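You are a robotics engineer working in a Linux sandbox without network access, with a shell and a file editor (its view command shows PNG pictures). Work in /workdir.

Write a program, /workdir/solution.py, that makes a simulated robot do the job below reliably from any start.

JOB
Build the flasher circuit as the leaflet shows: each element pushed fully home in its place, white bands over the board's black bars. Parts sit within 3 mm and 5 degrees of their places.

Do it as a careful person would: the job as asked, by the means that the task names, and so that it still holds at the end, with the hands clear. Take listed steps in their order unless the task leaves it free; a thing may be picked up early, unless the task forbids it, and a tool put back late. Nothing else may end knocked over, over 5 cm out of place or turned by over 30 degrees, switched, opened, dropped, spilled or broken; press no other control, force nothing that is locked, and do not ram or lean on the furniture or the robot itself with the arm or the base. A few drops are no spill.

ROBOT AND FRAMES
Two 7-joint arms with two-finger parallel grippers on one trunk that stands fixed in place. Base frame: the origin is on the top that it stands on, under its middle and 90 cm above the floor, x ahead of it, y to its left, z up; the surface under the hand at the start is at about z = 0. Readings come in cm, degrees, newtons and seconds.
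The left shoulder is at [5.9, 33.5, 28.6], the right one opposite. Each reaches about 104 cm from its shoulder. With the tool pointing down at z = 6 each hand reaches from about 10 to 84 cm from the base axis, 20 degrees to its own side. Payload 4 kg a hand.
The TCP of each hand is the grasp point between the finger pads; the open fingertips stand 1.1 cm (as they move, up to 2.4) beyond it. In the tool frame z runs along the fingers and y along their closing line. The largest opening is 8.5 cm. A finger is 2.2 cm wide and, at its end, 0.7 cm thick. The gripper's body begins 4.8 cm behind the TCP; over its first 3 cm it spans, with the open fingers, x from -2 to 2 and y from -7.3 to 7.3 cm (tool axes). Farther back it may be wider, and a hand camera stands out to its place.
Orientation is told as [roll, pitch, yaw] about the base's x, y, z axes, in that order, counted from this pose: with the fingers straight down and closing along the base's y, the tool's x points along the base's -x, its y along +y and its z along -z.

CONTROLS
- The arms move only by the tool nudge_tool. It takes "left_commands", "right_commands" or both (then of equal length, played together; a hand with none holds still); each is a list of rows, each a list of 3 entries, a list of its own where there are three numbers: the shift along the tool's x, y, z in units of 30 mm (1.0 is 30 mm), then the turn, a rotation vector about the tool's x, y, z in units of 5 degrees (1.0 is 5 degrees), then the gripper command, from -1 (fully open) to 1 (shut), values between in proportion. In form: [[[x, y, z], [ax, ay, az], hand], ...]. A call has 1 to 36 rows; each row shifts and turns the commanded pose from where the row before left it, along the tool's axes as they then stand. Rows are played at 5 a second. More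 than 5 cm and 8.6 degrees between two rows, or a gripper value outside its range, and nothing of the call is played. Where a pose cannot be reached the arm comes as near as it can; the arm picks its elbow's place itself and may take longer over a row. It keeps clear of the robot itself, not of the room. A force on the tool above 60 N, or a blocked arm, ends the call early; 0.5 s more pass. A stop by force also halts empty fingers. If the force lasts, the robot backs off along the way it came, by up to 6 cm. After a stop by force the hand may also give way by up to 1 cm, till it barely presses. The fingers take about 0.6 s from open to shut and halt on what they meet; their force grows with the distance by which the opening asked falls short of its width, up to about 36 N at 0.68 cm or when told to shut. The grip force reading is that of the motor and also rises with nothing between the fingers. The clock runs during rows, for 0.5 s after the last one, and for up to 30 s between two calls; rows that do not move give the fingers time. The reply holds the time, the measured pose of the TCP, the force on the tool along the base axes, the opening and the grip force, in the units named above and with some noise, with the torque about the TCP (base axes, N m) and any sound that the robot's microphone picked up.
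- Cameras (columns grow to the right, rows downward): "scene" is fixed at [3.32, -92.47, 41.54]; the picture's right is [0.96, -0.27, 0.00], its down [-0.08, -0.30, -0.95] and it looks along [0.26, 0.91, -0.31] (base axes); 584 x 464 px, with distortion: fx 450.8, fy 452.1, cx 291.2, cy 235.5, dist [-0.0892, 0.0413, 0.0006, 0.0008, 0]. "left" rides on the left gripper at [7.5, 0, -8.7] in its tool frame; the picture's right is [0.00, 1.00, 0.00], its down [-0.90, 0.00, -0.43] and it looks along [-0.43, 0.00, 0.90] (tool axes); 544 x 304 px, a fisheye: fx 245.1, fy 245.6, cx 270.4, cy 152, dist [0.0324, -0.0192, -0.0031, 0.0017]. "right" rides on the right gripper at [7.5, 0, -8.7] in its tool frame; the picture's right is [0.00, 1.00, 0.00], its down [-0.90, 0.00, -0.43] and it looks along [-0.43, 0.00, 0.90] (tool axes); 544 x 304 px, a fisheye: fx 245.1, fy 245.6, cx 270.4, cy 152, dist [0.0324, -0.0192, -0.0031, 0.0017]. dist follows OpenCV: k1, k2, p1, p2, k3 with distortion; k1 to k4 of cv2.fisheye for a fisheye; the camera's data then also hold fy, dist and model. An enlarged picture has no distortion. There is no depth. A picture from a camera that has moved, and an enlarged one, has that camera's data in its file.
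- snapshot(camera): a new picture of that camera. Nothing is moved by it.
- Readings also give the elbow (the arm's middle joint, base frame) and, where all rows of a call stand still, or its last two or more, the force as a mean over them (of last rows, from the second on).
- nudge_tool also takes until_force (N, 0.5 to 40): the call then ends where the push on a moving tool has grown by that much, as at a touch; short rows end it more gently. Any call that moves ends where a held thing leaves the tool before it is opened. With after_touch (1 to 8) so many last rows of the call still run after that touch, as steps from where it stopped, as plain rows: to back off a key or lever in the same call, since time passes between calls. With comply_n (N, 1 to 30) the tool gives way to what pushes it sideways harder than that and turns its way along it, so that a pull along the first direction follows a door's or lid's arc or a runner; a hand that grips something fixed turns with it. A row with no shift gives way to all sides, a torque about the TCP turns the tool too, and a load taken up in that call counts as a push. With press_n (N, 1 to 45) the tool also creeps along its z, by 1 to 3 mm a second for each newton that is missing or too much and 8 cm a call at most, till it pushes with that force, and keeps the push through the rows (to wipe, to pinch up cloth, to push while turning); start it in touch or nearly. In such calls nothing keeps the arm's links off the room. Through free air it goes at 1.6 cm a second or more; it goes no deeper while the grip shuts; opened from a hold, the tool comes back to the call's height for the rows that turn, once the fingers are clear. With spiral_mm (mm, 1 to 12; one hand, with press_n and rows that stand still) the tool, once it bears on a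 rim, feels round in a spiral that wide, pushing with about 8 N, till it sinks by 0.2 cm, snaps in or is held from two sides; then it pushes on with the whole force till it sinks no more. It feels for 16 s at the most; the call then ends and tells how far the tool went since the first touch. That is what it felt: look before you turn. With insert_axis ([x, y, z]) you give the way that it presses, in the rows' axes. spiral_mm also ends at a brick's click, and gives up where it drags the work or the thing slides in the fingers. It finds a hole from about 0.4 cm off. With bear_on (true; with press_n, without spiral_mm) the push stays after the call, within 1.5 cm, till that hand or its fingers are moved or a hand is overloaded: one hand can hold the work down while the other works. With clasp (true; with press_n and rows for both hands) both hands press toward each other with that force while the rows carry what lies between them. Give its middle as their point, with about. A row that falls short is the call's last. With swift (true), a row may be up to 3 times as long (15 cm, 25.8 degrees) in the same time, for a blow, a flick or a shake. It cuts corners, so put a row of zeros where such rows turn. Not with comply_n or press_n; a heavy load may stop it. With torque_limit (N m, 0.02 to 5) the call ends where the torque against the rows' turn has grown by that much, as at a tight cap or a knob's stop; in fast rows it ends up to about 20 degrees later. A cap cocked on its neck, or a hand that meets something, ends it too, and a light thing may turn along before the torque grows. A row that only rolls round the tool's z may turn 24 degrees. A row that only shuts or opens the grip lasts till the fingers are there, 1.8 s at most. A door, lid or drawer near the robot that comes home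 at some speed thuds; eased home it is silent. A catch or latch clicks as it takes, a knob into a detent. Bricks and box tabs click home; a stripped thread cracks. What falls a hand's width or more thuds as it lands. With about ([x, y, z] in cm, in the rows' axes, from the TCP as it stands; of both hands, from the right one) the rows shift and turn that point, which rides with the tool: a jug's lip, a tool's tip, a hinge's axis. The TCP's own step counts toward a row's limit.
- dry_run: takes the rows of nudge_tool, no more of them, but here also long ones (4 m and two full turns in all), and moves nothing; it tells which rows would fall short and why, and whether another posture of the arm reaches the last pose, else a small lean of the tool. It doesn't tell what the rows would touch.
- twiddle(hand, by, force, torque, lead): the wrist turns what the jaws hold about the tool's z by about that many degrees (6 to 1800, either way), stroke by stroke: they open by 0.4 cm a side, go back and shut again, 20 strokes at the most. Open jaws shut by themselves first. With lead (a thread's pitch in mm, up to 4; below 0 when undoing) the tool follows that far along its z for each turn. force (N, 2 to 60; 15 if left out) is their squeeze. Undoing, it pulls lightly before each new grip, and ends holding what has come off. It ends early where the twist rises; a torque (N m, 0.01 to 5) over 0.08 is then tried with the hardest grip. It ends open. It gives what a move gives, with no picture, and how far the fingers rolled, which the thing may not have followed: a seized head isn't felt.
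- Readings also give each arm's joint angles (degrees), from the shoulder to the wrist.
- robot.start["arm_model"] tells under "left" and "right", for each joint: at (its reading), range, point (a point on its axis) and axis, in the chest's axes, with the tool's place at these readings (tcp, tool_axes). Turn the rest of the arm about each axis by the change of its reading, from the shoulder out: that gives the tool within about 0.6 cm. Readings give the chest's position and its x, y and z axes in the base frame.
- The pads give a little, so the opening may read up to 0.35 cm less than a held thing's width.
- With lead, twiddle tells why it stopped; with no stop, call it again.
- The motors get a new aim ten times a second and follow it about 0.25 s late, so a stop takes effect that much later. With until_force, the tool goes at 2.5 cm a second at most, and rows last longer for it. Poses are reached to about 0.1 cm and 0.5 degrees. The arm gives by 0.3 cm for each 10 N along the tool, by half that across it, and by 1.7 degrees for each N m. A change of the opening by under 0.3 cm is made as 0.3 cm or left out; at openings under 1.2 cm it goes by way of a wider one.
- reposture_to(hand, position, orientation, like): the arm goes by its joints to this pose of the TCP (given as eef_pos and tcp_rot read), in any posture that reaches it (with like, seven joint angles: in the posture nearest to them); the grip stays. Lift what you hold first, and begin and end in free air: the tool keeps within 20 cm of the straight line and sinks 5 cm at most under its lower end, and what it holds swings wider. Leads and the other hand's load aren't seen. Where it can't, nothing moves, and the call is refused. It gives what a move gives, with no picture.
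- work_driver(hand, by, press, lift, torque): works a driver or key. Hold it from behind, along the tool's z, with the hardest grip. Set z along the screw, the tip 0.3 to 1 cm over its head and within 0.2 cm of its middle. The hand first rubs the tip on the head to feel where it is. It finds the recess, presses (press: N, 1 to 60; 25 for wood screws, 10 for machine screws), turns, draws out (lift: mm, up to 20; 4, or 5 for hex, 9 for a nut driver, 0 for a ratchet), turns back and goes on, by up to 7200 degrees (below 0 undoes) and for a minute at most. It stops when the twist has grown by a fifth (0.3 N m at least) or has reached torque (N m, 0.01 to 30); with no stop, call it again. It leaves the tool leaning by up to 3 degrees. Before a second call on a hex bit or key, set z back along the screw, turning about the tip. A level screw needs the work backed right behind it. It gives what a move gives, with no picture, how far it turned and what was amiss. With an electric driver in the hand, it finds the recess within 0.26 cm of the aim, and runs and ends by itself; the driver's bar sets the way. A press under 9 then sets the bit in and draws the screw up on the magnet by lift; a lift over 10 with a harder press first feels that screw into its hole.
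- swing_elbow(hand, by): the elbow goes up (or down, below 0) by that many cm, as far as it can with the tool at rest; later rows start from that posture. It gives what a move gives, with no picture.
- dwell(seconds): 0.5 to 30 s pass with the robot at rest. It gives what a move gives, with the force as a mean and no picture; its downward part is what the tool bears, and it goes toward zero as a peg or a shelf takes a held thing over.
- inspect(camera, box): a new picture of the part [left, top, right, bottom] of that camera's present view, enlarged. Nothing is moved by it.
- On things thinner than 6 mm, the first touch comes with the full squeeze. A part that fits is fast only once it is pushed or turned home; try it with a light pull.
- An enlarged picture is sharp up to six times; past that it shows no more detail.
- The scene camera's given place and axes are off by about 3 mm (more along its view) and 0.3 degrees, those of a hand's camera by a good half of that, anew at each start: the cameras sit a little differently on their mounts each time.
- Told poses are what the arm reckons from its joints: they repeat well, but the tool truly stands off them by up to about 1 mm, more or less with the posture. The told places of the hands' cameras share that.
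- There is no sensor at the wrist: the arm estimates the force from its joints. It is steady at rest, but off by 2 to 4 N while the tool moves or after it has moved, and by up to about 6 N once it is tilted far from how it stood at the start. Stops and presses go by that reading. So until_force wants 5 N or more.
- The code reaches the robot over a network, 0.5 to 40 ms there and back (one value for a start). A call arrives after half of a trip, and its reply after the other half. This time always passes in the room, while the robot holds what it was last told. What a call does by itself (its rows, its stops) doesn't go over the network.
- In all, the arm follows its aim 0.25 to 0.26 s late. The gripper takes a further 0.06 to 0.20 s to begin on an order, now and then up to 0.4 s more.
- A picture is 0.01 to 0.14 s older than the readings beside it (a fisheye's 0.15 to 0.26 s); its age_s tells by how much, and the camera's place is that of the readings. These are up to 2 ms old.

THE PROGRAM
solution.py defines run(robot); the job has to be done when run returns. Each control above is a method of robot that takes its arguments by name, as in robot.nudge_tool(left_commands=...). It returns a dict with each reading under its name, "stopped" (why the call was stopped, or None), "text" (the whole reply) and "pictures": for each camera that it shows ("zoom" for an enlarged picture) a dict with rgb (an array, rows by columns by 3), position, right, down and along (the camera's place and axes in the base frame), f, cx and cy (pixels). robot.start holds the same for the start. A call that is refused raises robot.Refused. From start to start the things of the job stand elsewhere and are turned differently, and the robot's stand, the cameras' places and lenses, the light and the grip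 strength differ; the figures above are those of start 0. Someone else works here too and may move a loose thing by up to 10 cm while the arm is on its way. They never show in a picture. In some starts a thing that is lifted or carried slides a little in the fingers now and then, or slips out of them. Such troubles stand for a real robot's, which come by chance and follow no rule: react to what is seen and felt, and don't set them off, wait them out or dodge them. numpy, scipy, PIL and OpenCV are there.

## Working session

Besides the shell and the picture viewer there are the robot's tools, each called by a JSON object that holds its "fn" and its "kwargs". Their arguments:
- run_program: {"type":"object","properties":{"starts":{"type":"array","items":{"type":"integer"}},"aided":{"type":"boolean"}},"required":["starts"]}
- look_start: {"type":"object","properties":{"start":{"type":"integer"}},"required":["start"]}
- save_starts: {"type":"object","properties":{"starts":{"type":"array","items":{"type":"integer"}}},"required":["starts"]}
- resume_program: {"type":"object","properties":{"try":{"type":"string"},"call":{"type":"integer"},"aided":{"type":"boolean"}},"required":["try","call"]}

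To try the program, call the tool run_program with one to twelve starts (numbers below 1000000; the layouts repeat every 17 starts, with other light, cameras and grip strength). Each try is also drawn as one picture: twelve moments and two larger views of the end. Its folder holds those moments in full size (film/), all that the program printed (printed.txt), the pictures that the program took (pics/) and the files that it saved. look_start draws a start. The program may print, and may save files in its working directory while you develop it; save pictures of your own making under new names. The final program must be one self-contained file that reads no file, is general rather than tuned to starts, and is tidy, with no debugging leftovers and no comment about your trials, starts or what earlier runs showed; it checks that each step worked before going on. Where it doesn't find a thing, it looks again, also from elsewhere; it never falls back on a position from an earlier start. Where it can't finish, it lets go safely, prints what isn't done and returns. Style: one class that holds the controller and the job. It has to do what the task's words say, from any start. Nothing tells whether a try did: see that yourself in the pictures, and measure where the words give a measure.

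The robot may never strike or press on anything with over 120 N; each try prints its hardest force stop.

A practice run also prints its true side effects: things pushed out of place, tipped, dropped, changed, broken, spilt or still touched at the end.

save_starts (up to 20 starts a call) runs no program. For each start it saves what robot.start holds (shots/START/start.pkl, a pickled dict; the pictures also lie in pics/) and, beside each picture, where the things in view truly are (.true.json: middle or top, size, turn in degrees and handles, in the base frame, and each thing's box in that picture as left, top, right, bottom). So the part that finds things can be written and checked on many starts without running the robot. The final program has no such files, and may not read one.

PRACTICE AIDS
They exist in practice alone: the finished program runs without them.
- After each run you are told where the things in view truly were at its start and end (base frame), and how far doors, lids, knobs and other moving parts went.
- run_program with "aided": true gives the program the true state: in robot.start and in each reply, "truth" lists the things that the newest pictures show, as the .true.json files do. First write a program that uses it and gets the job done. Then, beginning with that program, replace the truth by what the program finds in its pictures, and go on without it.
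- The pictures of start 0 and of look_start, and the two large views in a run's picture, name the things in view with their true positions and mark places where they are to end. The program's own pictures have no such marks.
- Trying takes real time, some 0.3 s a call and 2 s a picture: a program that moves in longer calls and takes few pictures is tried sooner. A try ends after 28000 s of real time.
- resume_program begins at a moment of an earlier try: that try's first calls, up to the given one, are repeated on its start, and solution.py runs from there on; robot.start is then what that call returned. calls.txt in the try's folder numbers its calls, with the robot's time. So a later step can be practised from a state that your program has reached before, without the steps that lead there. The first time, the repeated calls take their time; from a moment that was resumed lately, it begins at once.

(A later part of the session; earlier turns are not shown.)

```bash
cd /workdir/dev; cat p4_fit.py p5_scene.py
```

```text
    # ---- fitting boxes to pictures ----

    def patches(self, views, kind, centre, covers, detail=20.0, most=4):
        """Cut-outs of the views that show a point best, each with a map of how well its colours suit a kind."""
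        radius, ranked, found = length(HALF[kind]) + 2.0, [], []
        probes = centre + corners_of(HALF[kind] if kind in SLABS else np.full(3, 0.7))
        for view in views:
            shown = (self.in_sight(view, probes) & ~hidden_by(covers, view.eye, probes)).mean()
            if shown > 0.2:
                ranked.append([shown ** 2 / length(view.eye - centre), view])
        while ranked and len(found) < most:
            view = ranked.pop(int(np.argmax([entry[0] for entry in ranked])))[1]
            for entry in ranked:
                entry[0] *= min(1.0, 0.3 + 2 * length(unit(entry[1].eye - centre) - unit(view.eye - centre)))
            density = view.f / max((centre - view.eye) @ view.pose[:3, 2], 5.0)
            low, high = (np.clip(self.project(view, centre) + side * radius * density, 0, view.rgb.shape[0])
                         for side in (-1, 1))
            patch = self.cut_out(view, low, high, min(1.0, detail / density))
            density = min(density, detail)
            unlike = self.unlikeness(patch.tones)
            own = NAMES.index("wood" if kind in SLABS else kind)
            likeness = 0.5 + 0.5 * np.tanh((np.delete(unlike, own, -1).min(-1) - unlike[..., own]) / 1.5)
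            patch.image = np.dstack([patch.tones * (1.5, 1.5, 1), likeness]).astype(np.float32)
            brush = np.ones((int(0.12 * density) * 2 + 3,) * 2, np.uint8)
            patch.lines = np.tanh(cv2.morphologyEx(patch.image[..., 2].copy(), cv2.MORPH_TOPHAT, brush) / 0.3)
            for pose, half in covers:
                inner, eye = carry(inverse(pose), np.array([centre, view.eye]))
                face = np.argmax(np.abs(inner) - half)
                if eye[face] * np.sign(inner[face]) < half[face]:
                    self.blot(patch, patch.free, carry(pose, corners_of(half)))
            patch.free[[0, -1]] = patch.free[:, [0, -1]] = 0
            patch.grain = max(0.04, 1.3 / density)
            found.append(patch)
        return found

    def agreement(self, patches, kind, poses, reach=0.0):
        """How well the edges of a box in each pose lie on the edges and colours that the patches show."""
        half, along = HALF[kind], np.repeat(np.arange(3), 3)
        first, second = (along + 1) % 3, (along + 2) % 3
        signs = np.zeros((9, 3))
        signs[range(9), first], signs[range(9), second] = np.tile([[1, 1, -1], [1, -1, 1]], 3)
        axes, core = np.eye(3)[along], half - BEVEL
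        steps = axes[:, None] * (core[along, None] * np.linspace(-0.85, 0.85, 6))[..., None]
        widths = np.array([1.0, 0.35, 0.65, 0.65, 0.35, 1.0])
        total, weights = np.zeros((2, len(poses)))
        for patch in patches:
            eye = carry(inverse(poses), patch.eye[None])
            facing = np.abs(eye[:, 0]) > core
            faces = sum(facing[:, axis] * (signs[range(9), axis] > 0) * 1 for axis in (first, second))
            middles = signs * np.sign(eye) * core
            across = np.cross(axes, unit(middles - eye))
            weight = length(across) * half[along]
            across = unit(across) * np.sign((across * middles).sum(-1, keepdims=True))
            offsets = np.outer(np.maximum(reach * widths, patch.grain), (-1, 1)) + BEVEL * (faces == 1)[..., None, None]
            points = (middles[:, :, None] + steps)[..., None, :] + offsets[..., None] * across[:, :, None, None]
            pixels = self.project(patch, carry(poses, points.reshape(len(poses), -1, 3)))
            seen = sample(patch.image, pixels).reshape(len(poses), 9, 6, 2, 4)
            shown = sample(patch.free, pixels).reshape(len(poses), 9, 6, 2).min(-1) * weight[..., None]
            change = seen[..., 0, :] - seen[..., 1, :]
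            contrast = length(change[..., :3])
            contrast = contrast ** 2 / (contrast ** 2 + 0.02)
            outline = shown * (faces == 1)[..., None]
            total += (outline * (contrast + change[..., 3])).sum((1, 2)) / 2
            total += (shown * (faces == 2)[..., None] * (contrast - 0.25 + np.abs(change[..., 3]))).sum((1, 2)) / 3
            weights += outline.sum((1, 2))
            if kind == "transistor":
                total += outline.sum((1, 2)) * 0.45 * self.ring_seen(patch, poses, eye, reach)
        return total / (weights + 3 * half.sum() / 4)

    def ring_seen(self, patch, poses, eye, reach):
        """How much of a transistor's white ring shows on the broad face that each pose turns to the eye."""
        angles = np.linspace(0, 2 * np.pi, 16, endpoint=False)
        radii = RING + np.linspace(-0.5, 0.5, 5)[:, None] * reach
        ring = np.stack([radii * np.cos(angles), radii * np.sin(angles), 0 * radii * angles], -1).reshape(-1, 3)
        points = carry(poses, ring + UP * np.sign(eye) * HALF["transistor"])
        seen = sample(patch.lines, self.project(patch, points)).reshape(len(poses), 5, -1).max(1).mean(1)
        return np.maximum(seen - 0.35, 0) / 0.65 * np.clip(3 * np.abs(unit(eye)[:, 0, 2]) - 1, 0, 1)

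    def polish(self, patches, kind, pose, spread, frame=np.eye(4), rounds=10, count=90):
        """The best pose near a given one, and its agreement; spread is the doubt along and about a frame's axes."""
        spread, pivot = np.asarray(spread, float), pose_of(frame[:3, :3], pose[:3, 3])
        mean, scatter, rest = np.zeros(6), np.eye(6), inverse(pivot) @ pose
        widest = min(0.45, 1.2 * max(spread[:3].max(), spread[3:].max() * HALF[kind].max()))
        for reach in np.geomspace(widest, 0.06, rounds):
            steps = mean + self.random.normal(size=(count, 6)) @ np.linalg.cholesky(scatter + 1e-6 * np.eye(6)).T
            merit = self.agreement(patches, kind, pivot @ twist(steps * spread) @ rest, reach)
            best = steps[np.argsort(0.002 * (steps ** 2) @ (spread > 0) - merit)[:count // 7]]
            scatter = 0.3 * scatter + 0.7 * (best - mean).T @ (best - mean) / len(best)
            mean = best.mean(0)
        pose = pivot @ twist(mean * spread) @ rest
        return pose, self.agreement(patches, kind, pose[None], 0.15)[0]

    def pins_seen(self, patches, kind, pose, covers):
        """Above zero where pins show as this pose has them, below zero where they should show and don't."""
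        depths = HALF[kind][2] + np.array([0.35, 0.6, 0.85, 1.1, 1.3])
        points = carry(pose, np.array([[x, y, -depth] for x, y in PINS[kind] for depth in depths]))
        total = 0.0
        for patch in patches:
            across = np.cross(pose[:3, 2], unit(points - patch.eye))
            offsets = np.array([-0.42, -0.12, 0, 0.12, 0.42])[:, None, None] * unit(across)
            pixels = self.project(patch, points + offsets)
            seen = sample(patch.image, pixels)[..., :3]
            ridge = (length(seen[1:4] - (seen[0] + seen[4]) / 2) - 0.6 * length(seen[0] - seen[4])).max(0).clip(0)
            shown = sample(patch.free, pixels).min(0)
            shown *= ~hidden_by(covers + [(pose, HALF[kind] + 0.1)], patch.eye, points)
            total += (shown * length(across) ** 2 * (ridge ** 2 / (ridge ** 2 + 0.012) - 0.35)).mean()
        return total / len(patches)

    def print_seen(self, patches, kind, pose):
        """Above zero where the white band, or a transistor's symbol, shows on the top as this pose has it."""
        if kind == "transistor":
            strokes = np.array(SYMBOL, float)
            bright = np.vstack([np.linspace(start, end, 6)[1:-1] for start, end in strokes])
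            aside = np.repeat(unit(strokes[:, 1] - strokes[:, 0]) @ [[0, 1], [-1, 0]], 4, axis=0)
            spots = bright + np.array([-0.24, -0.06, 0, 0.06, 0.24])[:, None, None] * aside
        elif kind in BANDED:
            band = np.array(list(itertools.product(1.8 - BAND * np.array([0.35, 0.7]), (-0.6, -0.35, 0.35, 0.6))))
            spots = np.stack([band, -band])
        else:
            return 0.0
        points = carry(pose @ shift(z=HALF[kind][2]), np.pad(spots, ((0, 0), (0, 0), (0, 1))))
        total = weights = 0.0
        for patch in patches:
            pixels = self.project(patch, points)
            tones = sample(patch.tones, pixels)
            if kind == "transistor":
                lead = (tones[1:4, :, 2].max(0) - tones[[0, 4], :, 2].mean(0)) / 0.4
            else:
                lead = (length(tones[1, :, :2]) - length(tones[0, :, :2])) / 0.35
            weight = sample(patch.free, pixels).min(0) * max(unit(patch.eye - points[0, 0]) @ pose[:3, 2] - 0.25, 0)
            total, weights = total + (weight * np.tanh(lead)).mean(), weights + weight.mean()
        return total / (weights + 0.1)

    @staticmethod
    def twins(kind):
        """The turns that take an element's body into itself."""
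        return pose_of(CUBE_TURNS[np.abs(np.abs(CUBE_TURNS) @ HALF[kind] - HALF[kind]).max(1) < 0.11])

    def orient(self, patches, part, pose, covers):
        """Of the poses that fill the same box, the one that pins and print speak for.

        The element keeps how sure its top and its turn are, and what was sure before counts for the given pose.
        """
        kind, half, twins = part.kind, HALF[part.kind], self.twins(part.kind)
        poses = pose @ twins
        prints = np.array([self.print_seen(patches, kind, option) for option in poses])
        merit = np.array([self.pins_seen(patches, kind, option, covers) for option in poses]) + 0.4 * prints
        merit += min(part.top_sure, 0.3) * (twins[:, 2, 2] > 0.5)
        prints += min(part.turn_sure, 0.6) * (angle_of(twins) < 0.1)
        if part.in_hand is None:
            tips = carry(poses, np.c_[PINS[kind], np.full(len(PINS[kind]), -half[2] - PIN_LENGTH)])
            sunk = np.where(poses[:, 2, 2] > 0.95, tips[..., 2].min(1), distance_to(self.room(), tips).min(1))
            afloat = distance_to(self.room(), pose[None, :3, 3])[0] > half[2] + 0.7
            merit += np.minimum(sunk + 0.4, 0) - (0.1 + 0.3 * afloat) * (poses[:, 2, 2] < -0.8)
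        same_top = poses[:, :3, 2] @ poses[merit.argmax(), :3, 2] > 0.5
        best, rival = np.argsort(np.where(same_top, angle_of(twins) / 1e3 - prints, 9))[:2]
        part.top_sure = merit.max() - merit[~same_top].max()
        part.turn_sure = prints[best] - prints[rival] if kind in KEYED else 1.0
        return poses[best]

    def rests(self, kind, point):
        """The level poses in which an element can rest near a point, but for its turn about the vertical."""
        half, supports = HALF[kind], [0.0]
        for pose, size in self.slabs + [self.board_box()]:
            if (np.abs(carry(inverse(pose), point[None])[0, :2]) < size[:2] + 1.5).all():
                supports.append(pose[2, 3] + size[2])
        ways = [(turn(x=np.pi / 2), half[1]), (turn(), half[2])]
        ways += [(turn(), half[2] + PIN_LENGTH) if kind == "transistor" else (turn(y=np.pi / 2), half[0])]
        return [shift(point[0], point[1], support + height) @ way for support in supports for way, height in ways]

    def levelled(self, kind, pose):
        """The level resting pose that is nearly this one, if there is one."""
        axis = np.abs(pose[2, :3]).argmax()
        upward = pose[:3, axis] * np.sign(pose[2, axis])
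        heights = np.array([rest[2, 3] for rest in self.rests(kind, pose[:3, 3])
                            if abs(np.abs(rest[2, :3]) @ HALF[kind] - HALF[kind][axis]) < 0.11])
        height = heights[np.abs(heights - pose[2, 3]).argmin()]
        if upward[2] < np.cos(np.radians(11)) or abs(height - pose[2, 3]) > 0.5:
            return None
        return aligned(pose_of(pose[:3, :3], np.r_[pose[:2, 3], height]), upward, UP)

    def fit(self, kind, views, point, known=None):
        """The element of a kind that the views show near a point; None if they show none."""
        covers = [box for box in self.obstacles(point, 25, known)[1:] if distance_to([box], point) > 0.3]
        patches = self.patches(views, kind, point, covers)
        if not patches:
            return None
        wide = 0.55 * HALF[kind][1]
        count = 5j if kind == "transistor" else 3j
        grid = np.mgrid[-wide:wide:count, -wide:wide:count, 0:1, 0:1, 0:1, 0:np.pi:np.pi / 12].reshape(6, -1).T
        rays, seeds = np.array([unit(point - patch.eye) for patch in patches]), []
        for rest in self.rests(kind, point):
            pivot = shift(*point + (rays / rays[:, 2:]).mean(0) * (rest[2, 3] + 0.5 - point[2]) - 0.5 * UP)
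            poses = pivot @ twist(grid) @ pose_of(rest[:3, :3])
            merit = self.agreement(patches, kind, poses, 0.45)
            seeds.append((merit.max(), poses[merit.argmax()]))
        seeds = [pose for _, pose in sorted(seeds, key=lambda seed: -seed[0])[:2]]
        before = [] if known is None else [known.pose]
        pose, merit = best_of(self.polish(patches, kind, seed, (0.3, 0.3, 0, 0, 0, 0.15), rounds=7, count=50)
                              for seed in seeds + (before if before and known.level else []))
        part = Record(kind=kind, in_hand=None, level=True, seated=False, merit=merit, top_sure=0.0, turn_sure=0.0)
        part.stereo = max(length(rays - rays[0])) > 0.2
        if part.stereo and 0.25 < merit < (1.2 if kind == "transistor" else 0.88):
            free, gain = self.fit_freely(patches, kind, [pose] + seeds + before)
            level = self.levelled(kind, free)
            if gain > merit + 0.05 and level is not None:
                pose, part.merit = best_of([(pose, merit), self.polish(patches, kind, level, (0.1, 0.1, 0, 0, 0, 0.05))])
            elif gain > merit + 0.05 and self.propped(kind, free, covers):
                pose, part.merit, part.level = free, gain, False
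        part.pose = self.orient(patches, part, pose, covers)
        return part

    def fit_freely(self, patches, kind, seeds):
        """The best pose, tilted or not, near some seeds."""
        free, merit = self.polish(patches, kind, seeds[0], (0.2, 0.2, 0.3, 0.15, 0.15, 0.1), rounds=7, count=60)
        if merit > (1.1 if kind == "transistor" else 0.8):
            return free, merit
        tilts = turn(*0.6 * np.array([[1, -1, 0, 0], [0, 0, 1, -1], [0, 0, 0, 0]]))
        starts = [pose_of(tilt[:3, :3] @ seed[:3, :3], seed[:3, 3]) for seed in seeds[1:3] for tilt in tilts]
        rough, _ = best_of(self.polish(patches, kind, start, (0.3, 0.3, 0.4, 0.25, 0.25, 0.2), rounds=5, count=50)
                           for start in starts + seeds[3:])
        return best_of([(free, merit), self.polish(patches, kind, rough, (0.15,) * 3 + (0.1,) * 3)])

    @staticmethod
    def propped(kind, pose, covers):
        """Whether something stands near enough to hold an element in a tilted pose, pins either way."""
        outside = np.mgrid[-1:1:5j, -1:1:5j, -1:1:5j].reshape(3, -1).T * HALF[kind]
        tips = [[x, y, side * (HALF[kind][2] + PIN_LENGTH)] for x, y in PINS[kind] for side in (-1, 1)]
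        return distance_to(covers, carry(pose, np.vstack([outside, tips]))).min() < 0.4

    # ---- what stands on the table ----

    def from_above(self, views, points, read):
        """The mean of what the views show at points of the room, and whether any of them sees each."""
        total, count = np.zeros((2,) + points.shape[:-1], np.float32)
        for view in views:
            small, shown = self.labelled(view), self.in_sight(view, points)
            total[shown] += sample(np.float32(read(small)), self.project(small, points[shown]))
            count += shown
        return total / np.maximum(count, 1), count > 0

    def find_fixtures(self, views):
        """Finds the racks, the other kit's tray, the leaflets and the walls."""
        step, floor = 0.5, self.board @ shift(z=-BOARD[2])
        xs, ys = np.arange(-30, 30, step), np.arange(-56, 62, step)
        grid = carry(floor, np.stack(np.meshgrid(xs, ys, [0.0], indexing="ij"), -1)[:, :, 0])
        wood, _ = self.from_above(views, grid + 1.5 * UP, lambda small: small.labels == NAMES.index("wood"))
        table, _ = self.from_above(views, grid, lambda small: small.labels == NAMES.index("table"))
        bright, seen = self.from_above(views, grid, lambda small: small.tones[..., 2])

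        self.slabs, fixtures = [], []
        for kind in ("tray", "rack", "rack"):
            half, options = HALF[kind], []
            for spin in np.radians(np.arange(-40, 41, 5)):
                window = np.mgrid[-18:18.1:step, -18:18.1:step].transpose(1, 2, 0) @ turn(z=spin)[:2, :2]
                beyond = (np.abs(window) - half[:2]).max(-1)
                inner, outer = np.abs(beyond + 1) < 1, np.abs(beyond - 1) < 1
                match = cv2.filter2D(wood, -1, inner / inner.sum() - outer / outer.sum(), borderType=cv2.BORDER_CONSTANT)
                row, column = np.unravel_index(match.argmax(), match.shape)
                options.append((match.max(), floor @ shift(xs[row], ys[column], half[2]) @ turn(z=spin)))
            merit, pose = max(options, key=lambda option: option[0])
            if merit > 0.5:
                patches = self.patches(views, kind, pose[:3, 3], [self.board_box()], detail=10.0, most=8)
                pose = self.polish(patches, kind, pose, (0.3, 0.3, 0, 0, 0, 0.03), count=50)[0]
                wood[distance_to([(pose, half)], grid) < 1] = 0
                self.slabs.append((pose, half))
                if kind == "tray":
                    fixtures += [block(pose, (-13.2, -6.6, 0), (13.2, 4.4, 5.2)), block(pose, (-14, -60, 0), (14, -1.5, 14))]

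        rise = np.clip(np.roll(bright, -1, 0) - np.roll(bright, 1, 0), -0.1, 0.25) * seen * np.roll(seen, -1, 0)
        row = np.where(xs > BOARD[0] / 2 + 2, rise[:, np.abs(ys) < BOARD[1] / 2].mean(1), -1).argmax()
        edge = np.pad((rise[row - 1:row + 2].max(0) - 0.12) * seen[row], int(LEAFLET[1] / step))
        for _ in range(2):
            match = ndimage.uniform_filter1d(edge, int(LEAFLET[1] / step), mode="constant")
            middle = ys[0] - LEAFLET[1] + step * match.argmax()
            if match.max() > 0.01:
                frame = floor @ shift(xs[row] - step / 2, middle) @ turn(y=LEAFLET_LEAN)
                fixtures.append(block(frame, (0, -LEAFLET[1] / 2 - 0.7, 0), (12, LEAFLET[1] / 2 + 0.7, LEAFLET[2])))
                edge[np.abs(np.arange(len(edge)) - match.argmax()) * step < LEAFLET[1] / 2 + 3] = -0.1
        self.fixtures = self.slabs + fixtures + [block(floor, (xs[row] + LEAFLET[0], -199, 0), (199, 199, 199))]

        bare = (np.median(table[np.abs(xs) < 15], 0) > 0.6) | (ys < 42)
        self.wall = max(self.wall, grid[len(xs) // 2, np.argmin(np.r_[bare[:-1], False]), 1] - 1.0)

    def bodies(self):
        return [(part.pose, HALF[part.kind]) for part in self.parts]

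    def tall_things(self):
        return [box for box in self.room() if box[0][2, 3] + box[1][2] > 3]

    def blobs(self, view):
        """Where a view shows patches of an element's colour and about its size: kinds and middles."""
        small, found = self.labelled(view), []
        for kind in KINDS:
            mask = (small.labels == NAMES.index(kind)).astype(np.uint8)
            if kind == "link":
                self.blot(small, mask, carry(self.board_box()[0], corners_of(BOARD / 2 + 0.1)))
            for part in self.parts:
                if part.seated and part.kind == kind:
                    self.blot(small, mask, carry(part.pose, corners_of(HALF[kind] + 0.15)))
            density = small.f / length(view.eye - self.ground(small, small.middle, 1.5))
            brush = np.ones((max(2, int(0.4 * density)),) * 2, np.uint8)
            mask = cv2.morphologyEx(cv2.morphologyEx(mask, cv2.MORPH_CLOSE, brush), cv2.MORPH_OPEN, brush)
            for contour in cv2.findContours(mask, cv2.RETR_EXTERNAL, cv2.CHAIN_APPROX_SIMPLE)[0]:
                outline = self.ground(small, cv2.convexHull(contour)[:, 0].astype(float), 1.7)[:, :2].astype(np.float32)
                area = cv2.contourArea(outline) / HALF[kind].prod() ** (2 / 3)
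                if 1.4 < area < 16:
                    point = np.r_[cv2.minAreaRect(outline)[0], 1.7]
                    sight = point + np.outer(np.arange(0, 4, 0.25), (view.eye - point) / (view.eye[2] - point[2]))
                    clear = distance_to(self.slabs + [self.board_box()], sight - 1.6 * UP) > 0
                    point = sight[len(clear) - np.argmin(np.r_[clear[::-1], False]) if clear[-1] else 0]
                    if point[0] > 0 and not hidden_by(self.tall_things(), view.eye, point[None])[0]:
                        found.append(Record(kind=kind, point=point, eye=view.eye))
        return found

    def identify(self, kind, views, point, known=None):
        """The element that the views show near a point, of a given kind or of one that is easily taken for it."""
        found = [self.fit(kind, views, point, known)]
        if found[0] is not None and found[0].merit < 0.85:
            rivals = [rival for family in LOOK_ALIKE if kind in family for rival in family if rival != kind]
            found += [self.fit(rival, views, point, known) for rival in rivals]
        found = [(part, part.merit + 0.03 * (part.kind == kind)) for part in found if part is not None]
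        part = best_of(found)[0] if found else None
        return part if part is not None and part.merit > 0.5 else None

    def recognise(self, views, near=None, within=99.0):
        """Renews the list of loose elements, for all of the table or within a distance of a point."""
        def concerned(point):
            return near is None or length((point - near)[:2]) < within

        def renewed(part):
            point = part.pose[None, :3, 3]
            return not part.seated and concerned(point[0]) and any(self.in_sight(view, point, 30)[0] for view in views)

        self.parts = [part for part in self.parts if not renewed(part)]
        blobs = [blob for view in views for blob in self.blobs(view) if concerned(blob.point)]
        points, kinds = np.reshape([blob.point for blob in blobs], (-1, 3)), np.array([blob.kind for blob in blobs])
        together = (length(points[:, None] - points) < 1.7) & (kinds[:, None] == kinds)
        open_ones = (distance_to(self.bodies(), points) > 0.4) & (distance_to(self.tall_things(), points) > 0.3)
        found = []
        while open_ones.any():
            group = together[((together & open_ones).sum(1) * open_ones).argmax()] & open_ones
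            open_ones &= ~group
            part = self.identify(str(kinds[group][0]), views, np.median(points[group], 0))
            if part is not None and distance_to(self.tall_things(), part.pose[None, :3, 3])[0] > 0.6:
                found.append(part)
                if part.merit > 0.7:
                    open_ones &= distance_to([(part.pose, HALF[part.kind])], points) > 0.5
        for part in sorted(found, key=lambda part: -part.merit):
            if distance_to(self.bodies(), part.pose[None, :3, 3])[0] > 0.4:
                self.parts.append(part)

    # ---- looking round ----

    def spot(self, ahead, left, height=0.0):
        """A point told by the board's axes and its height over the table."""
        return carry(self.board, np.array([[ahead, left, height - BOARD[2]]]))[0]

    def heading(self):
        return np.arctan2(self.board[1, 0], self.board[0, 0])

    def scan(self, hand, height=42.0):
        """Pictures of all of the table on a hand's side."""
        views, side = [], SIDE[hand]
        for ahead, aside in ((-14, 4), (-10, 28), (14, 28), (14, 4)):
            eye = self.spot(ahead, side * aside, height)
            eye[1] = min(eye[1], self.wall - 11)
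            for reach in (-12, 10):
                target = self.spot(ahead + reach, side * aside + 4 * (side * aside > 10))
                views += self.look(hand, eye, target, WIDE_BOXES, headings=self.heading() + np.array([0, np.pi]))
        self.park(hand)
        return views

    def read_bars(self, views):
        """Turns the frame of each banded element's place so that its x points to the black bar."""
        bar = np.array(list(itertools.product((BAR - 0.1, BAR + 0.1), (-0.6, -0.4, 0.4, 0.6), (0,))))
        for place in self.places:
            points = carry(self.board @ place.frame, np.vstack([bar, -bar]))
            seen = [sample(self.grey(view), self.project(view, points)).reshape(2, -1).mean(1)
                    for view in views if self.in_sight(view, points).all()]
            if place.kind in BANDED and np.median([np.log(ahead / behind) for ahead, behind in seen] or [0]) > 0:
                place.frame = place.frame @ turn(z=np.pi)

    def survey(self):
        """Finds the board, calibrates the cameras on it, and finds everything on the table."""
        for hand in HANDS[::-1]:
            self.park(OTHER[hand])
            views = [self.find_board(hand)]
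            if views[0] is not None:
                break
        else:
            return False
        for hand in HANDS[::-1]:
            self.park(OTHER[hand])
            for quarter, (ahead, aside) in enumerate(((-2, 3), (0, 2), (2, 3))):
                views += self.look(hand, self.spot(ahead, SIDE[hand] * aside, 22), self.spot(0, SIDE[hand] * 3, BOARD[2]),
                                   radius=9, headings=[self.heading() + np.pi - quarter * np.pi / 2])
            views += self.scan(hand)
        self.calibrate(views)
        self.balance(views)
        self.read_bars(views)
        self.find_fixtures(views)
        self.recognise(views)
        return True

    def look_round(self, point, height, radius, count=3):
        """Pictures of a point from several sides, by the hand that is nearer to it or else by the other."""
        views = []
        for hand in sorted(HANDS, key=lambda hand: -SIDE[hand] * point[1]):
            self.park(OTHER[hand])
            for angle in self.random.uniform(0, 2 * np.pi) + np.arange(5) * 2.4:
                eye = np.r_[point[:2], 0] + height * np.array([0.3 * np.cos(angle), 0.3 * np.sin(angle), 1])
                eye[:2] = np.clip(eye[:2], (13, -99), (99, self.wall - 8))
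                views += self.look(hand, eye, point, radius=radius)
                if len(views) == count:
                    return views
        return views

    def search(self, point, within=14.0):
        """Looks round a point and renews what is known to lie there."""
        point = np.r_[point[:2], 1.0]
        self.recognise(self.look_round(point, 33.0, within + 2), point, within)
```

```bash
cd /workdir/dev; cat p6_grasp.py
```

```text
    # ---- picking up ----

    def hold(self, kind, spin):
        """The tool's pose in an element's frame when the fingers hold it from above, ready to plug it in."""
        half = HALF[kind]
        return turn(z=spin) @ shift(z=0.7 - half[2] + 0.15 * half[2] + self.tip(2 * half[1])) @ pose_of(DOWN)

    def raw_grasps(self, part):
        """Ways to set the fingers round an element, whatever stands near it: tool poses, openings and uses.

        An element that is taken by its faces from its top can be plugged in, one that is taken by its ends can
        be passed to the other hand, and any other must first be put down where there is room.
        """
        half, grasps = HALF[part.kind], []
        slews = [(0, 0), (0, 0.25), (0, -0.25), (0, 0.5), (0, -0.5), (0.26, 0), (-0.26, 0), (0.5, 0), (-0.5, 0)]
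        margins = [(0.7, 0.7), (0.35, 0.35), (0.18, 0.8), (0.8, 0.18)]
        table = itertools.product(np.radians([0, 15, -15, 30, -30, 45, -45]), slews, (2.3, 1.65, 1.4, 1.1, 0.8),
                                  (0, 0.5, -0.5, 1.0, -1.0), margins)
        pitch, roll, yaw, depth, offset, near, far = np.array([(a, *b, c, d, *e) for a, b, c, d, e in table]).T
        outline = np.vstack([carry(*[pose, corners_of(size)]) for pose, size in self.part_boxes(part.kind, np.eye(4))])
        pad = np.mgrid[-0.96:0.96:8j, 0:1, -3.5:-0.1:12j].reshape(3, -1).T
        for family, axes in enumerate(CUBE_TURNS):
            if (part.pose[2, :3] @ axes[:, 2]) > -0.3 or axes[:, 1].sum() < 0:
                continue
            extent, closing = np.abs(axes.T) @ half, np.abs(axes[:, 1]).argmax()
            tips = shift(offset, 0, depth - extent[2]) @ turn(y=pitch)
            touching = (np.abs(carry(tips, pad)) <= extent + (0, 1, 0)).all(-1).mean(1) * 8.2
            tips = pose_of(axes) @ tips @ turn(x=roll, z=yaw)
            across = carry(inverse(tips), outline)[..., 1]
            low, high = across.min(1) - near, across.max(1) + far
            width = 2 * extent[1] + PIN_LENGTH * (closing == 2)
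            tools = part.pose @ tips @ shift(0, (low + high) / 2, -self.tip(width))
            lean = np.arccos(np.clip(-tools[:, 2, 2], -1, 1))
            square = (roll == 0) & (yaw == 0) & (touching > 1.7)
            towards_top = (np.swapaxes(axes @ turn(y=pitch)[:, :3, :3], 1, 2) @ UP)[:, 2]
            plug = square & (towards_top < -0.99) & (extent[1] == half[1]) & (closing < 2) & (np.abs(offset) < 0.6)
            plug &= (depth > 1.0) & (depth < 2 * half[2] - 0.45)
            handing = square & (np.abs(towards_top - 0.15) < 0.42) & (extent[1] == half[0]) & (np.abs(offset) < 0.6)
            cost = np.where(plug, 0.0, np.where(handing, 1.0, 4.0)) + 0.6 * np.maximum(3.3 - touching, 0) + lean ** 2
            cost += 1.2 * np.abs(pitch) + 4 * np.abs(roll) + 3 * np.abs(yaw) + 0.7 * np.abs(offset)
            cost += 1.2 * (0.7 - np.minimum(near, far)) + 1.0 * (closing == 2)
            for miss in self.misses:
                apart = length(tools[:, :3, 3] - miss[:3, 3]) / 0.8
                cost += 2.5 * np.exp(-apart ** 2 - (1 - (tools[:, :3, 1] @ miss[:3, 1]) ** 2) / 0.06)
            usable = (touching > 0.9) & (lean < 1.0) & (high - low < 8.0) & ((closing < 2) | (depth > 1.0))
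            grasps += [Record(cost=cost[i], tool=tools[i], opening=high[i] - low[i], width=width, family=(family, pitch[i]),
                              use="plug" if plug[i] else "pass" if handing[i] else "move")
                       for i in np.nonzero(usable)[0]]
        return sorted(grasps, key=lambda grasp: grasp.cost)

    def grasps(self, part):
        """The grasps for which the fingers have room, the best first."""
        boxes = self.obstacles(part.pose[:3, 3], 7.5, part)
        ready, corners = [], np.array(list(itertools.product((-1.1, 1.1), (-0.7, 0.7), (0.0,))))
        for grasp in self.raw_grasps(part):
            while ready and ready[0].cost <= grasp.cost:
                yield ready.pop(0)
            shut = corners + np.sign(corners) * (0, grasp.width / 2, 0) + UP * self.tip(grasp.width)
            if distance_to(boxes, carry(grasp.tool, shut)).min() > 0.0 and carry(grasp.tool, shut)[:, 2].min() > 0.2:
                clear = self.hand_clearance(grasp.tool, grasp.opening, boxes[1:], fingers_only=True)
                if clear > 0.08:
                    grasp.cost += 12 * max(0.45 - clear, 0) ** 1.5
                    bisect.insort(ready, grasp, key=lambda entry: entry.cost)
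        yield from ready

    def plan_grasp(self, part):
        """The best grasp that a hand can reach, with the hand and the posture from which it comes down."""
        boxes, plans, tried = self.obstacles(part.pose[:3, 3], 25, part), [], set()
        for grasp in self.grasps(part):
            if plans and grasp.cost > min(plan.cost for plan in plans) - 0.2:
                break
            for hand, spin in itertools.product(HANDS, (0, np.pi)):
                tool = grasp.tool @ turn(z=spin)
                hover = tool @ shift(z=-HOVER)
                body = carry(tool, self.hand_points(grasp.opening))[self.hand_points(grasp.opening)[:, 2] < -2.0]
                if (hand, spin, grasp.family) in tried or distance_to(boxes, body).min() < 0.5:
                    continue
                tried.add((hand, spin, grasp.family))
                postures = self.postures(hand, hover, between(hover, tool, 2.0), count=12)
                if len(postures):
                    cost = grasp.cost + 0.4 * self.strain(hand, postures[:1])[0]
                    plans.append(Record(hand=hand, tool=tool, hover=hover, postures=postures, cost=cost,
                                        opening=grasp.opening, width=grasp.width, use=grasp.use))
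        return min(plans, key=lambda plan: plan.cost, default=None)

    def approach(self, plan, point):
        """Brings a hand over an element by way of a look from the side, and gives the pictures."""
        hand, views = plan.hand, []
        self.park(OTHER[hand])
        self.set_gap(hand, plan.opening)
        asides = [plan.hover @ shift(*offset) for offset in ((-3, 9, 0), (-3, -9, 0), (-8, 0, -1), (2, 8, -4), (2, -8, -4))]
        for aside in sorted(asides, key=lambda aside: length(aside[:2, 3] - self.spot(0, 0)[:2])):
            way = np.vstack([between(aside, plan.hover), between(plan.hover, plan.tool, 2.0)])
            if self.travel(hand, aside, way):
                views.append(self.picture(hand, point, 5.5))
                break
        there = self.line(hand, plan.hover, rest=2) if views else self.travel(hand, plan.hover, postures=plan.postures)
        return views + [self.picture(hand, point, 5.5)] if there else []

    def refresh(self, part, views):
        """Brings what is known of a loose element up to date. Tells whether it is still the same one."""
        seen = self.identify(part.kind, views, part.pose[:3, 3], part)
        if seen is None or seen.merit < 0.58:
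            self.search(part.pose[:3, 3])
            return False
        same = seen.kind == part.kind
        if seen.top_sure < 0.15 < part.top_sure and same:
            twins = seen.pose @ self.twins(part.kind)
            seen.pose = twins[angle_of(inverse(part.pose) @ twins).argmin()]
        vars(part).update(vars(seen))
        return same

    def pick(self, part):
        """Looks closely at a loose element and lifts it. Gives the plan that it was taken by, or None."""
        plan = self.plan_grasp(part)
        if plan is None and self.refresh(part, self.look_round(part.pose[:3, 3], 21.0, 6.0)):
            plan = self.plan_grasp(part)
        for _ in range(3):
            if plan is None:
                return None
            views = self.approach(plan, part.pose[:3, 3])
            if not views:
                self.misses.append(plan.tool)
                return None
            if not self.refresh(part, views):
                return None
            before, plan = plan, self.plan_grasp(part)
            if plan is not None and plan.hand == before.hand:
                change = inverse(before.hover) @ plan.hover
                way = np.vstack([between(before.hover, plan.hover), between(plan.hover, plan.tool, 2.0)])
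                if length(change[:3, 3]) < 4 and angle_of(change) < 0.6:
                    if self.can_go_on(plan.hand, self.joints(plan.hand), way)[0]:
                        return plan if self.grab(part, plan) else None
        return None

    def grab(self, part, plan):
        """Goes down round an element, shuts the fingers and lifts it. Tells whether it came along."""
        hand = plan.hand
        self.set_gap(hand, plan.opening)
        self.play(hand, [plan.hover, plan.tool @ shift(z=-4)], rest=1)
        self.settle(hand, plan.tool @ shift(z=-4), within=0.08, rounds=1)
        if self.line(hand, self.aim[hand] @ shift(z=4), step=0.5, until_force=TOUCH):
            self.set_gap(hand, 0)
            self.take_on(hand, part, part.pose, plan.width)
            if self.holding(hand):
                self.line(hand, shift(z=3) @ self.aim[hand], step=0.6, until_force=30)
                self.line(hand, shift(z=HOVER) @ plan.tool, step=2.0)
                return self.holding(hand)
            self.held[hand] = None
            self.parts.append(part)
            self.set_gap(hand, max(plan.opening, self.gap(hand) + 0.5))
        self.misses.append(plan.tool)
        self.line(hand, plan.hover, step=2.0)
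        return False

    def take_on(self, hand, part, pose, width):
        """Notes that a hand has shut on an element, which the pads have squared up and centred."""
        in_hand, closing = inverse(self.tool(hand)) @ pose, np.array([0.0, 1.0, 0.0])
        axis = in_hand[:3, np.abs(in_hand[1, :3]).argmax()]
        part.in_hand, part.width = aligned(in_hand, axis * np.sign(axis[1]), closing), width
        part.in_hand[1, 3] = PIN_LENGTH / 2 * part.in_hand[1, 2]
        self.held[hand] = part
        self.parts = [other for other in self.parts if other is not part]

    def gauge(self, hand, views):
        """Finds from pictures how an element sits in the fingers. Tells whether it could."""
        part, tool = self.held[hand], self.tool(hand)
        pose, covers = tool @ part.in_hand, [(tool @ box, half) for box, half in self.hand_boxes(self.gap(hand))[:8]]
        patches = self.patches(views, part.kind, pose[:3, 3], covers, detail=32.0)
        if not patches:
            return False
        fine = (0.15, 0.04, 0.15, 0.003, 0.015, 0.003)
        found, part.merit = self.polish(patches, part.kind, pose, fine, tool)
        rough, _ = best_of(self.polish(patches, part.kind, tool @ turn(y=tilt) @ inverse(tool) @ pose,
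                                       (0.5, 0.04, 0.5, 0.003, 0.15, 0.003), tool) for tilt in (0, 0.3, -0.3))
        rough, merit = self.polish(patches, part.kind, rough, (0.1, 0.04, 0.1, 0.003, 0.03, 0.003), tool)
        if merit > part.merit + 0.04:
            found, part.merit = rough, merit
        if part.merit > 0.3:
            part.in_hand = inverse(tool) @ self.orient(patches, part, found, covers)
        return part.merit > 0.3

    # ---- putting down ----

    def free_spots(self, near):
        """Points of the table with room all round them, the nearest and roomiest first."""
        points = carry(self.board, np.mgrid[-24:25:2.0, -36:46:2.0, 1 - BOARD[2]:2 - BOARD[2]].reshape(3, -1).T)
        points = points[(points[:, 0] > 14) & (points[:, 0] < 60)]
        room = distance_to(self.obstacles()[1:], points)
        cost = 0.03 * length(points - near) + np.maximum(6.5 - room, 0) + 0.2 * np.maximum(
            13 - distance_to(self.tall_things(), points + 8 * UP), 0)
        spots = []
        for point in points[np.argsort(cost)]:
            if all(length(point - spot) > 7 for spot in spots) and len(spots) < 8:
                spots.append(point)
        return spots

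    def put_down(self, hand):
        """Lays what a hand holds on a free part of the table, as level as the hand can bring it."""
        part, options = self.held[hand], []
        level = [np.array([0, side, 0]) for side in (-1, 1)]
        if part.kind == "transistor":
            level += [np.array([side, 0, 0]) for side in (-1, 1)] + [UP]
        upright = aligned(self.aim[hand], self.aim[hand][:3, 2], -UP)
        for axis in level:
            rising = (upright @ part.in_hand)[:3, :3] @ axis
            lean = np.arccos(np.clip(rising[2], -1, 1))
            tilt = unit(np.cross(rising, UP)) * (lean if lean < 0.9 else 0.7)
            options.append((turn(*tilt) @ pose_of(upright[:3, :3]), 0.3 * axis[2] - lean))
        attitude = best_of(options)[0]
        points = np.vstack([carry(pose, corners_of(half)) for pose, half in self.part_boxes(part.kind, part.in_hand)])
        lowest = carry(attitude, np.vstack([points, self.hand_points(self.gap(hand))]))[:, 2].min()
        for spot in self.free_spots(self.aim[hand][:3, 3]):
            for spin in (0, 0.8, -0.8, 1.6, -1.6, np.pi):
                goal = shift(spot[0], spot[1], -lowest) @ turn(z=spin) @ attitude
                above = shift(z=6.5) @ goal
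                if self.hand_clearance(goal, part.width + 1.4, self.obstacles(spot, 25)[1:]) < 1.0:
                    continue
                if self.travel(hand, above, between(above, goal, 2.0)):
                    self.line(hand, shift(z=2.5) @ goal)
                    self.line(hand, shift(z=-0.1) @ goal, step=0.3, until_force=6)
                    return self.let_go(hand)
                if self.gap(hand) < 0.8:
                    return self.let_go(hand)
        return False

    def let_go(self, hand):
        """Opens a hand, draws it back and looks for the element that was in it."""
        point = (self.tool(hand) @ self.held[hand].in_hand)[:3, 3]
        self.held[hand] = None
        self.set_gap(hand, min(8.5, max(self.gap(hand) + 1.4, 3.0)))
        if point[2] < 7:
            self.line(hand, self.aim[hand] @ shift(z=-HOVER), step=2.0)
        self.search(point)
        return True

    def get_rid(self, hand):
        """Frees a hand, whether the element is still in it or has slipped out."""
        if self.held[hand] is not None:
            self.let_go(hand) if self.gap(hand) < 0.8 else self.put_down(hand)

    # ---- passing from hand to hand ----

    def offers(self, giver):
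        """Tool poses that hold an element's top out to the other hand, with each hand leaning to its own side."""
        in_hand = self.held[giver].in_hand
        across, down = unit(in_hand[2, :3] + UP), unit(in_hand[2, :3] - UP)
        own = np.column_stack([np.cross(across, down), across, down])
        goal = np.array([[SIDE[giver], 0, 0], [0, -SIDE[giver], 0], [0, 0, -1.0]])
        for x, z, spin in ((32, 13, 0), (36, 17, 0), (34, 20, 0.35), (34, 20, -0.35), (40, 24, 0)):
            yield shift(x, 0, z) @ turn(z=spin) @ pose_of(goal @ own.T) @ inverse(in_hand)

    def receptions(self, giver):
        """The tool poses in which the other hand can take the element without touching the hand that has it."""
        part, tool = self.held[giver], self.tool(giver)
        boxes = [(tool @ pose, half) for pose, half in self.hand_boxes(self.gap(giver))]
        spins = np.arange(0, 4, 1 if part.kind == "transistor" else 2) * np.pi / 2
        goals = [tool @ part.in_hand @ self.hold(part.kind, spin) for spin in spins]
        return [goal for goal in goals if self.hand_clearance(goal, 2 * HALF[part.kind][1] + 1.6, boxes) > 0.25]

    def meet(self, giver):
        """Brings both hands to the middle, the empty one a little way off the element's top."""
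        taker = OTHER[giver]
        self.set_gap(taker, 2 * HALF[self.held[giver].kind][1] + 1.6)
        for offer in self.offers(giver):
            self.park(taker)
            if self.travel(giver, offer, between(offer, offer @ shift(z=-HOVER), 2.0)):
                options = []
                for goal in self.receptions(giver):
                    hover = goal @ shift(z=-HOVER)
                    postures = self.postures(taker, hover, between(hover, goal, 2.0))
                    if len(postures):
                        options.append((self.strain(taker, postures[:1])[0], hover, goal, postures))
                for _, hover, goal, postures in sorted(options, key=lambda option: option[0]):
                    if self.travel(taker, hover, between(hover, goal, 2.0), postures):
                        return self.holding(giver)
            if not self.holding(giver):
                break
        return False

    def hand_over(self, giver):
        """Passes an element to the other hand, which takes it by its faces. Tells whether that hand has it."""
        part, taker = self.held[giver], OTHER[giver]
        for _ in range(3):
            if not self.meet(giver):
                return False
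            point = (self.tool(giver) @ part.in_hand)[:3, 3]
            if not self.gauge(giver, [self.picture(hand, point, 4.2) for hand in HANDS]):
                return False
            goals = [goal for goal in self.receptions(giver) if angle_of(inverse(self.aim[taker]) @ goal) < 0.5]
            if goals and self.holding(giver):
                break
        else:
            return False
        goal = goals[0]
        self.play(taker, [goal @ shift(z=-HOVER), goal @ shift(z=-3)], rest=1)
        self.settle(taker, goal @ shift(z=-3), within=0.08, rounds=1)
        if self.line(taker, self.aim[taker] @ shift(z=3), step=0.5, until_force=TOUCH) and self.holding(giver):
            pose, width = self.tool(giver) @ part.in_hand, 2 * HALF[part.kind][1]
            self.set_gap(taker, 0)
            if -0.55 < self.gap(taker) - width < 0.3:
                self.held[giver] = None
                self.set_gap(giver, part.width + 1.6)
                self.take_on(taker, part, pose, width)
                self.line(giver, self.aim[giver] @ shift(z=-HOVER), step=2.0)
                self.park(giver)
                return True
            self.set_gap(taker, max(width, self.gap(taker)) + 1.6)
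        self.line(taker, goal @ shift(z=-HOVER), step=2.0)
        return False
```

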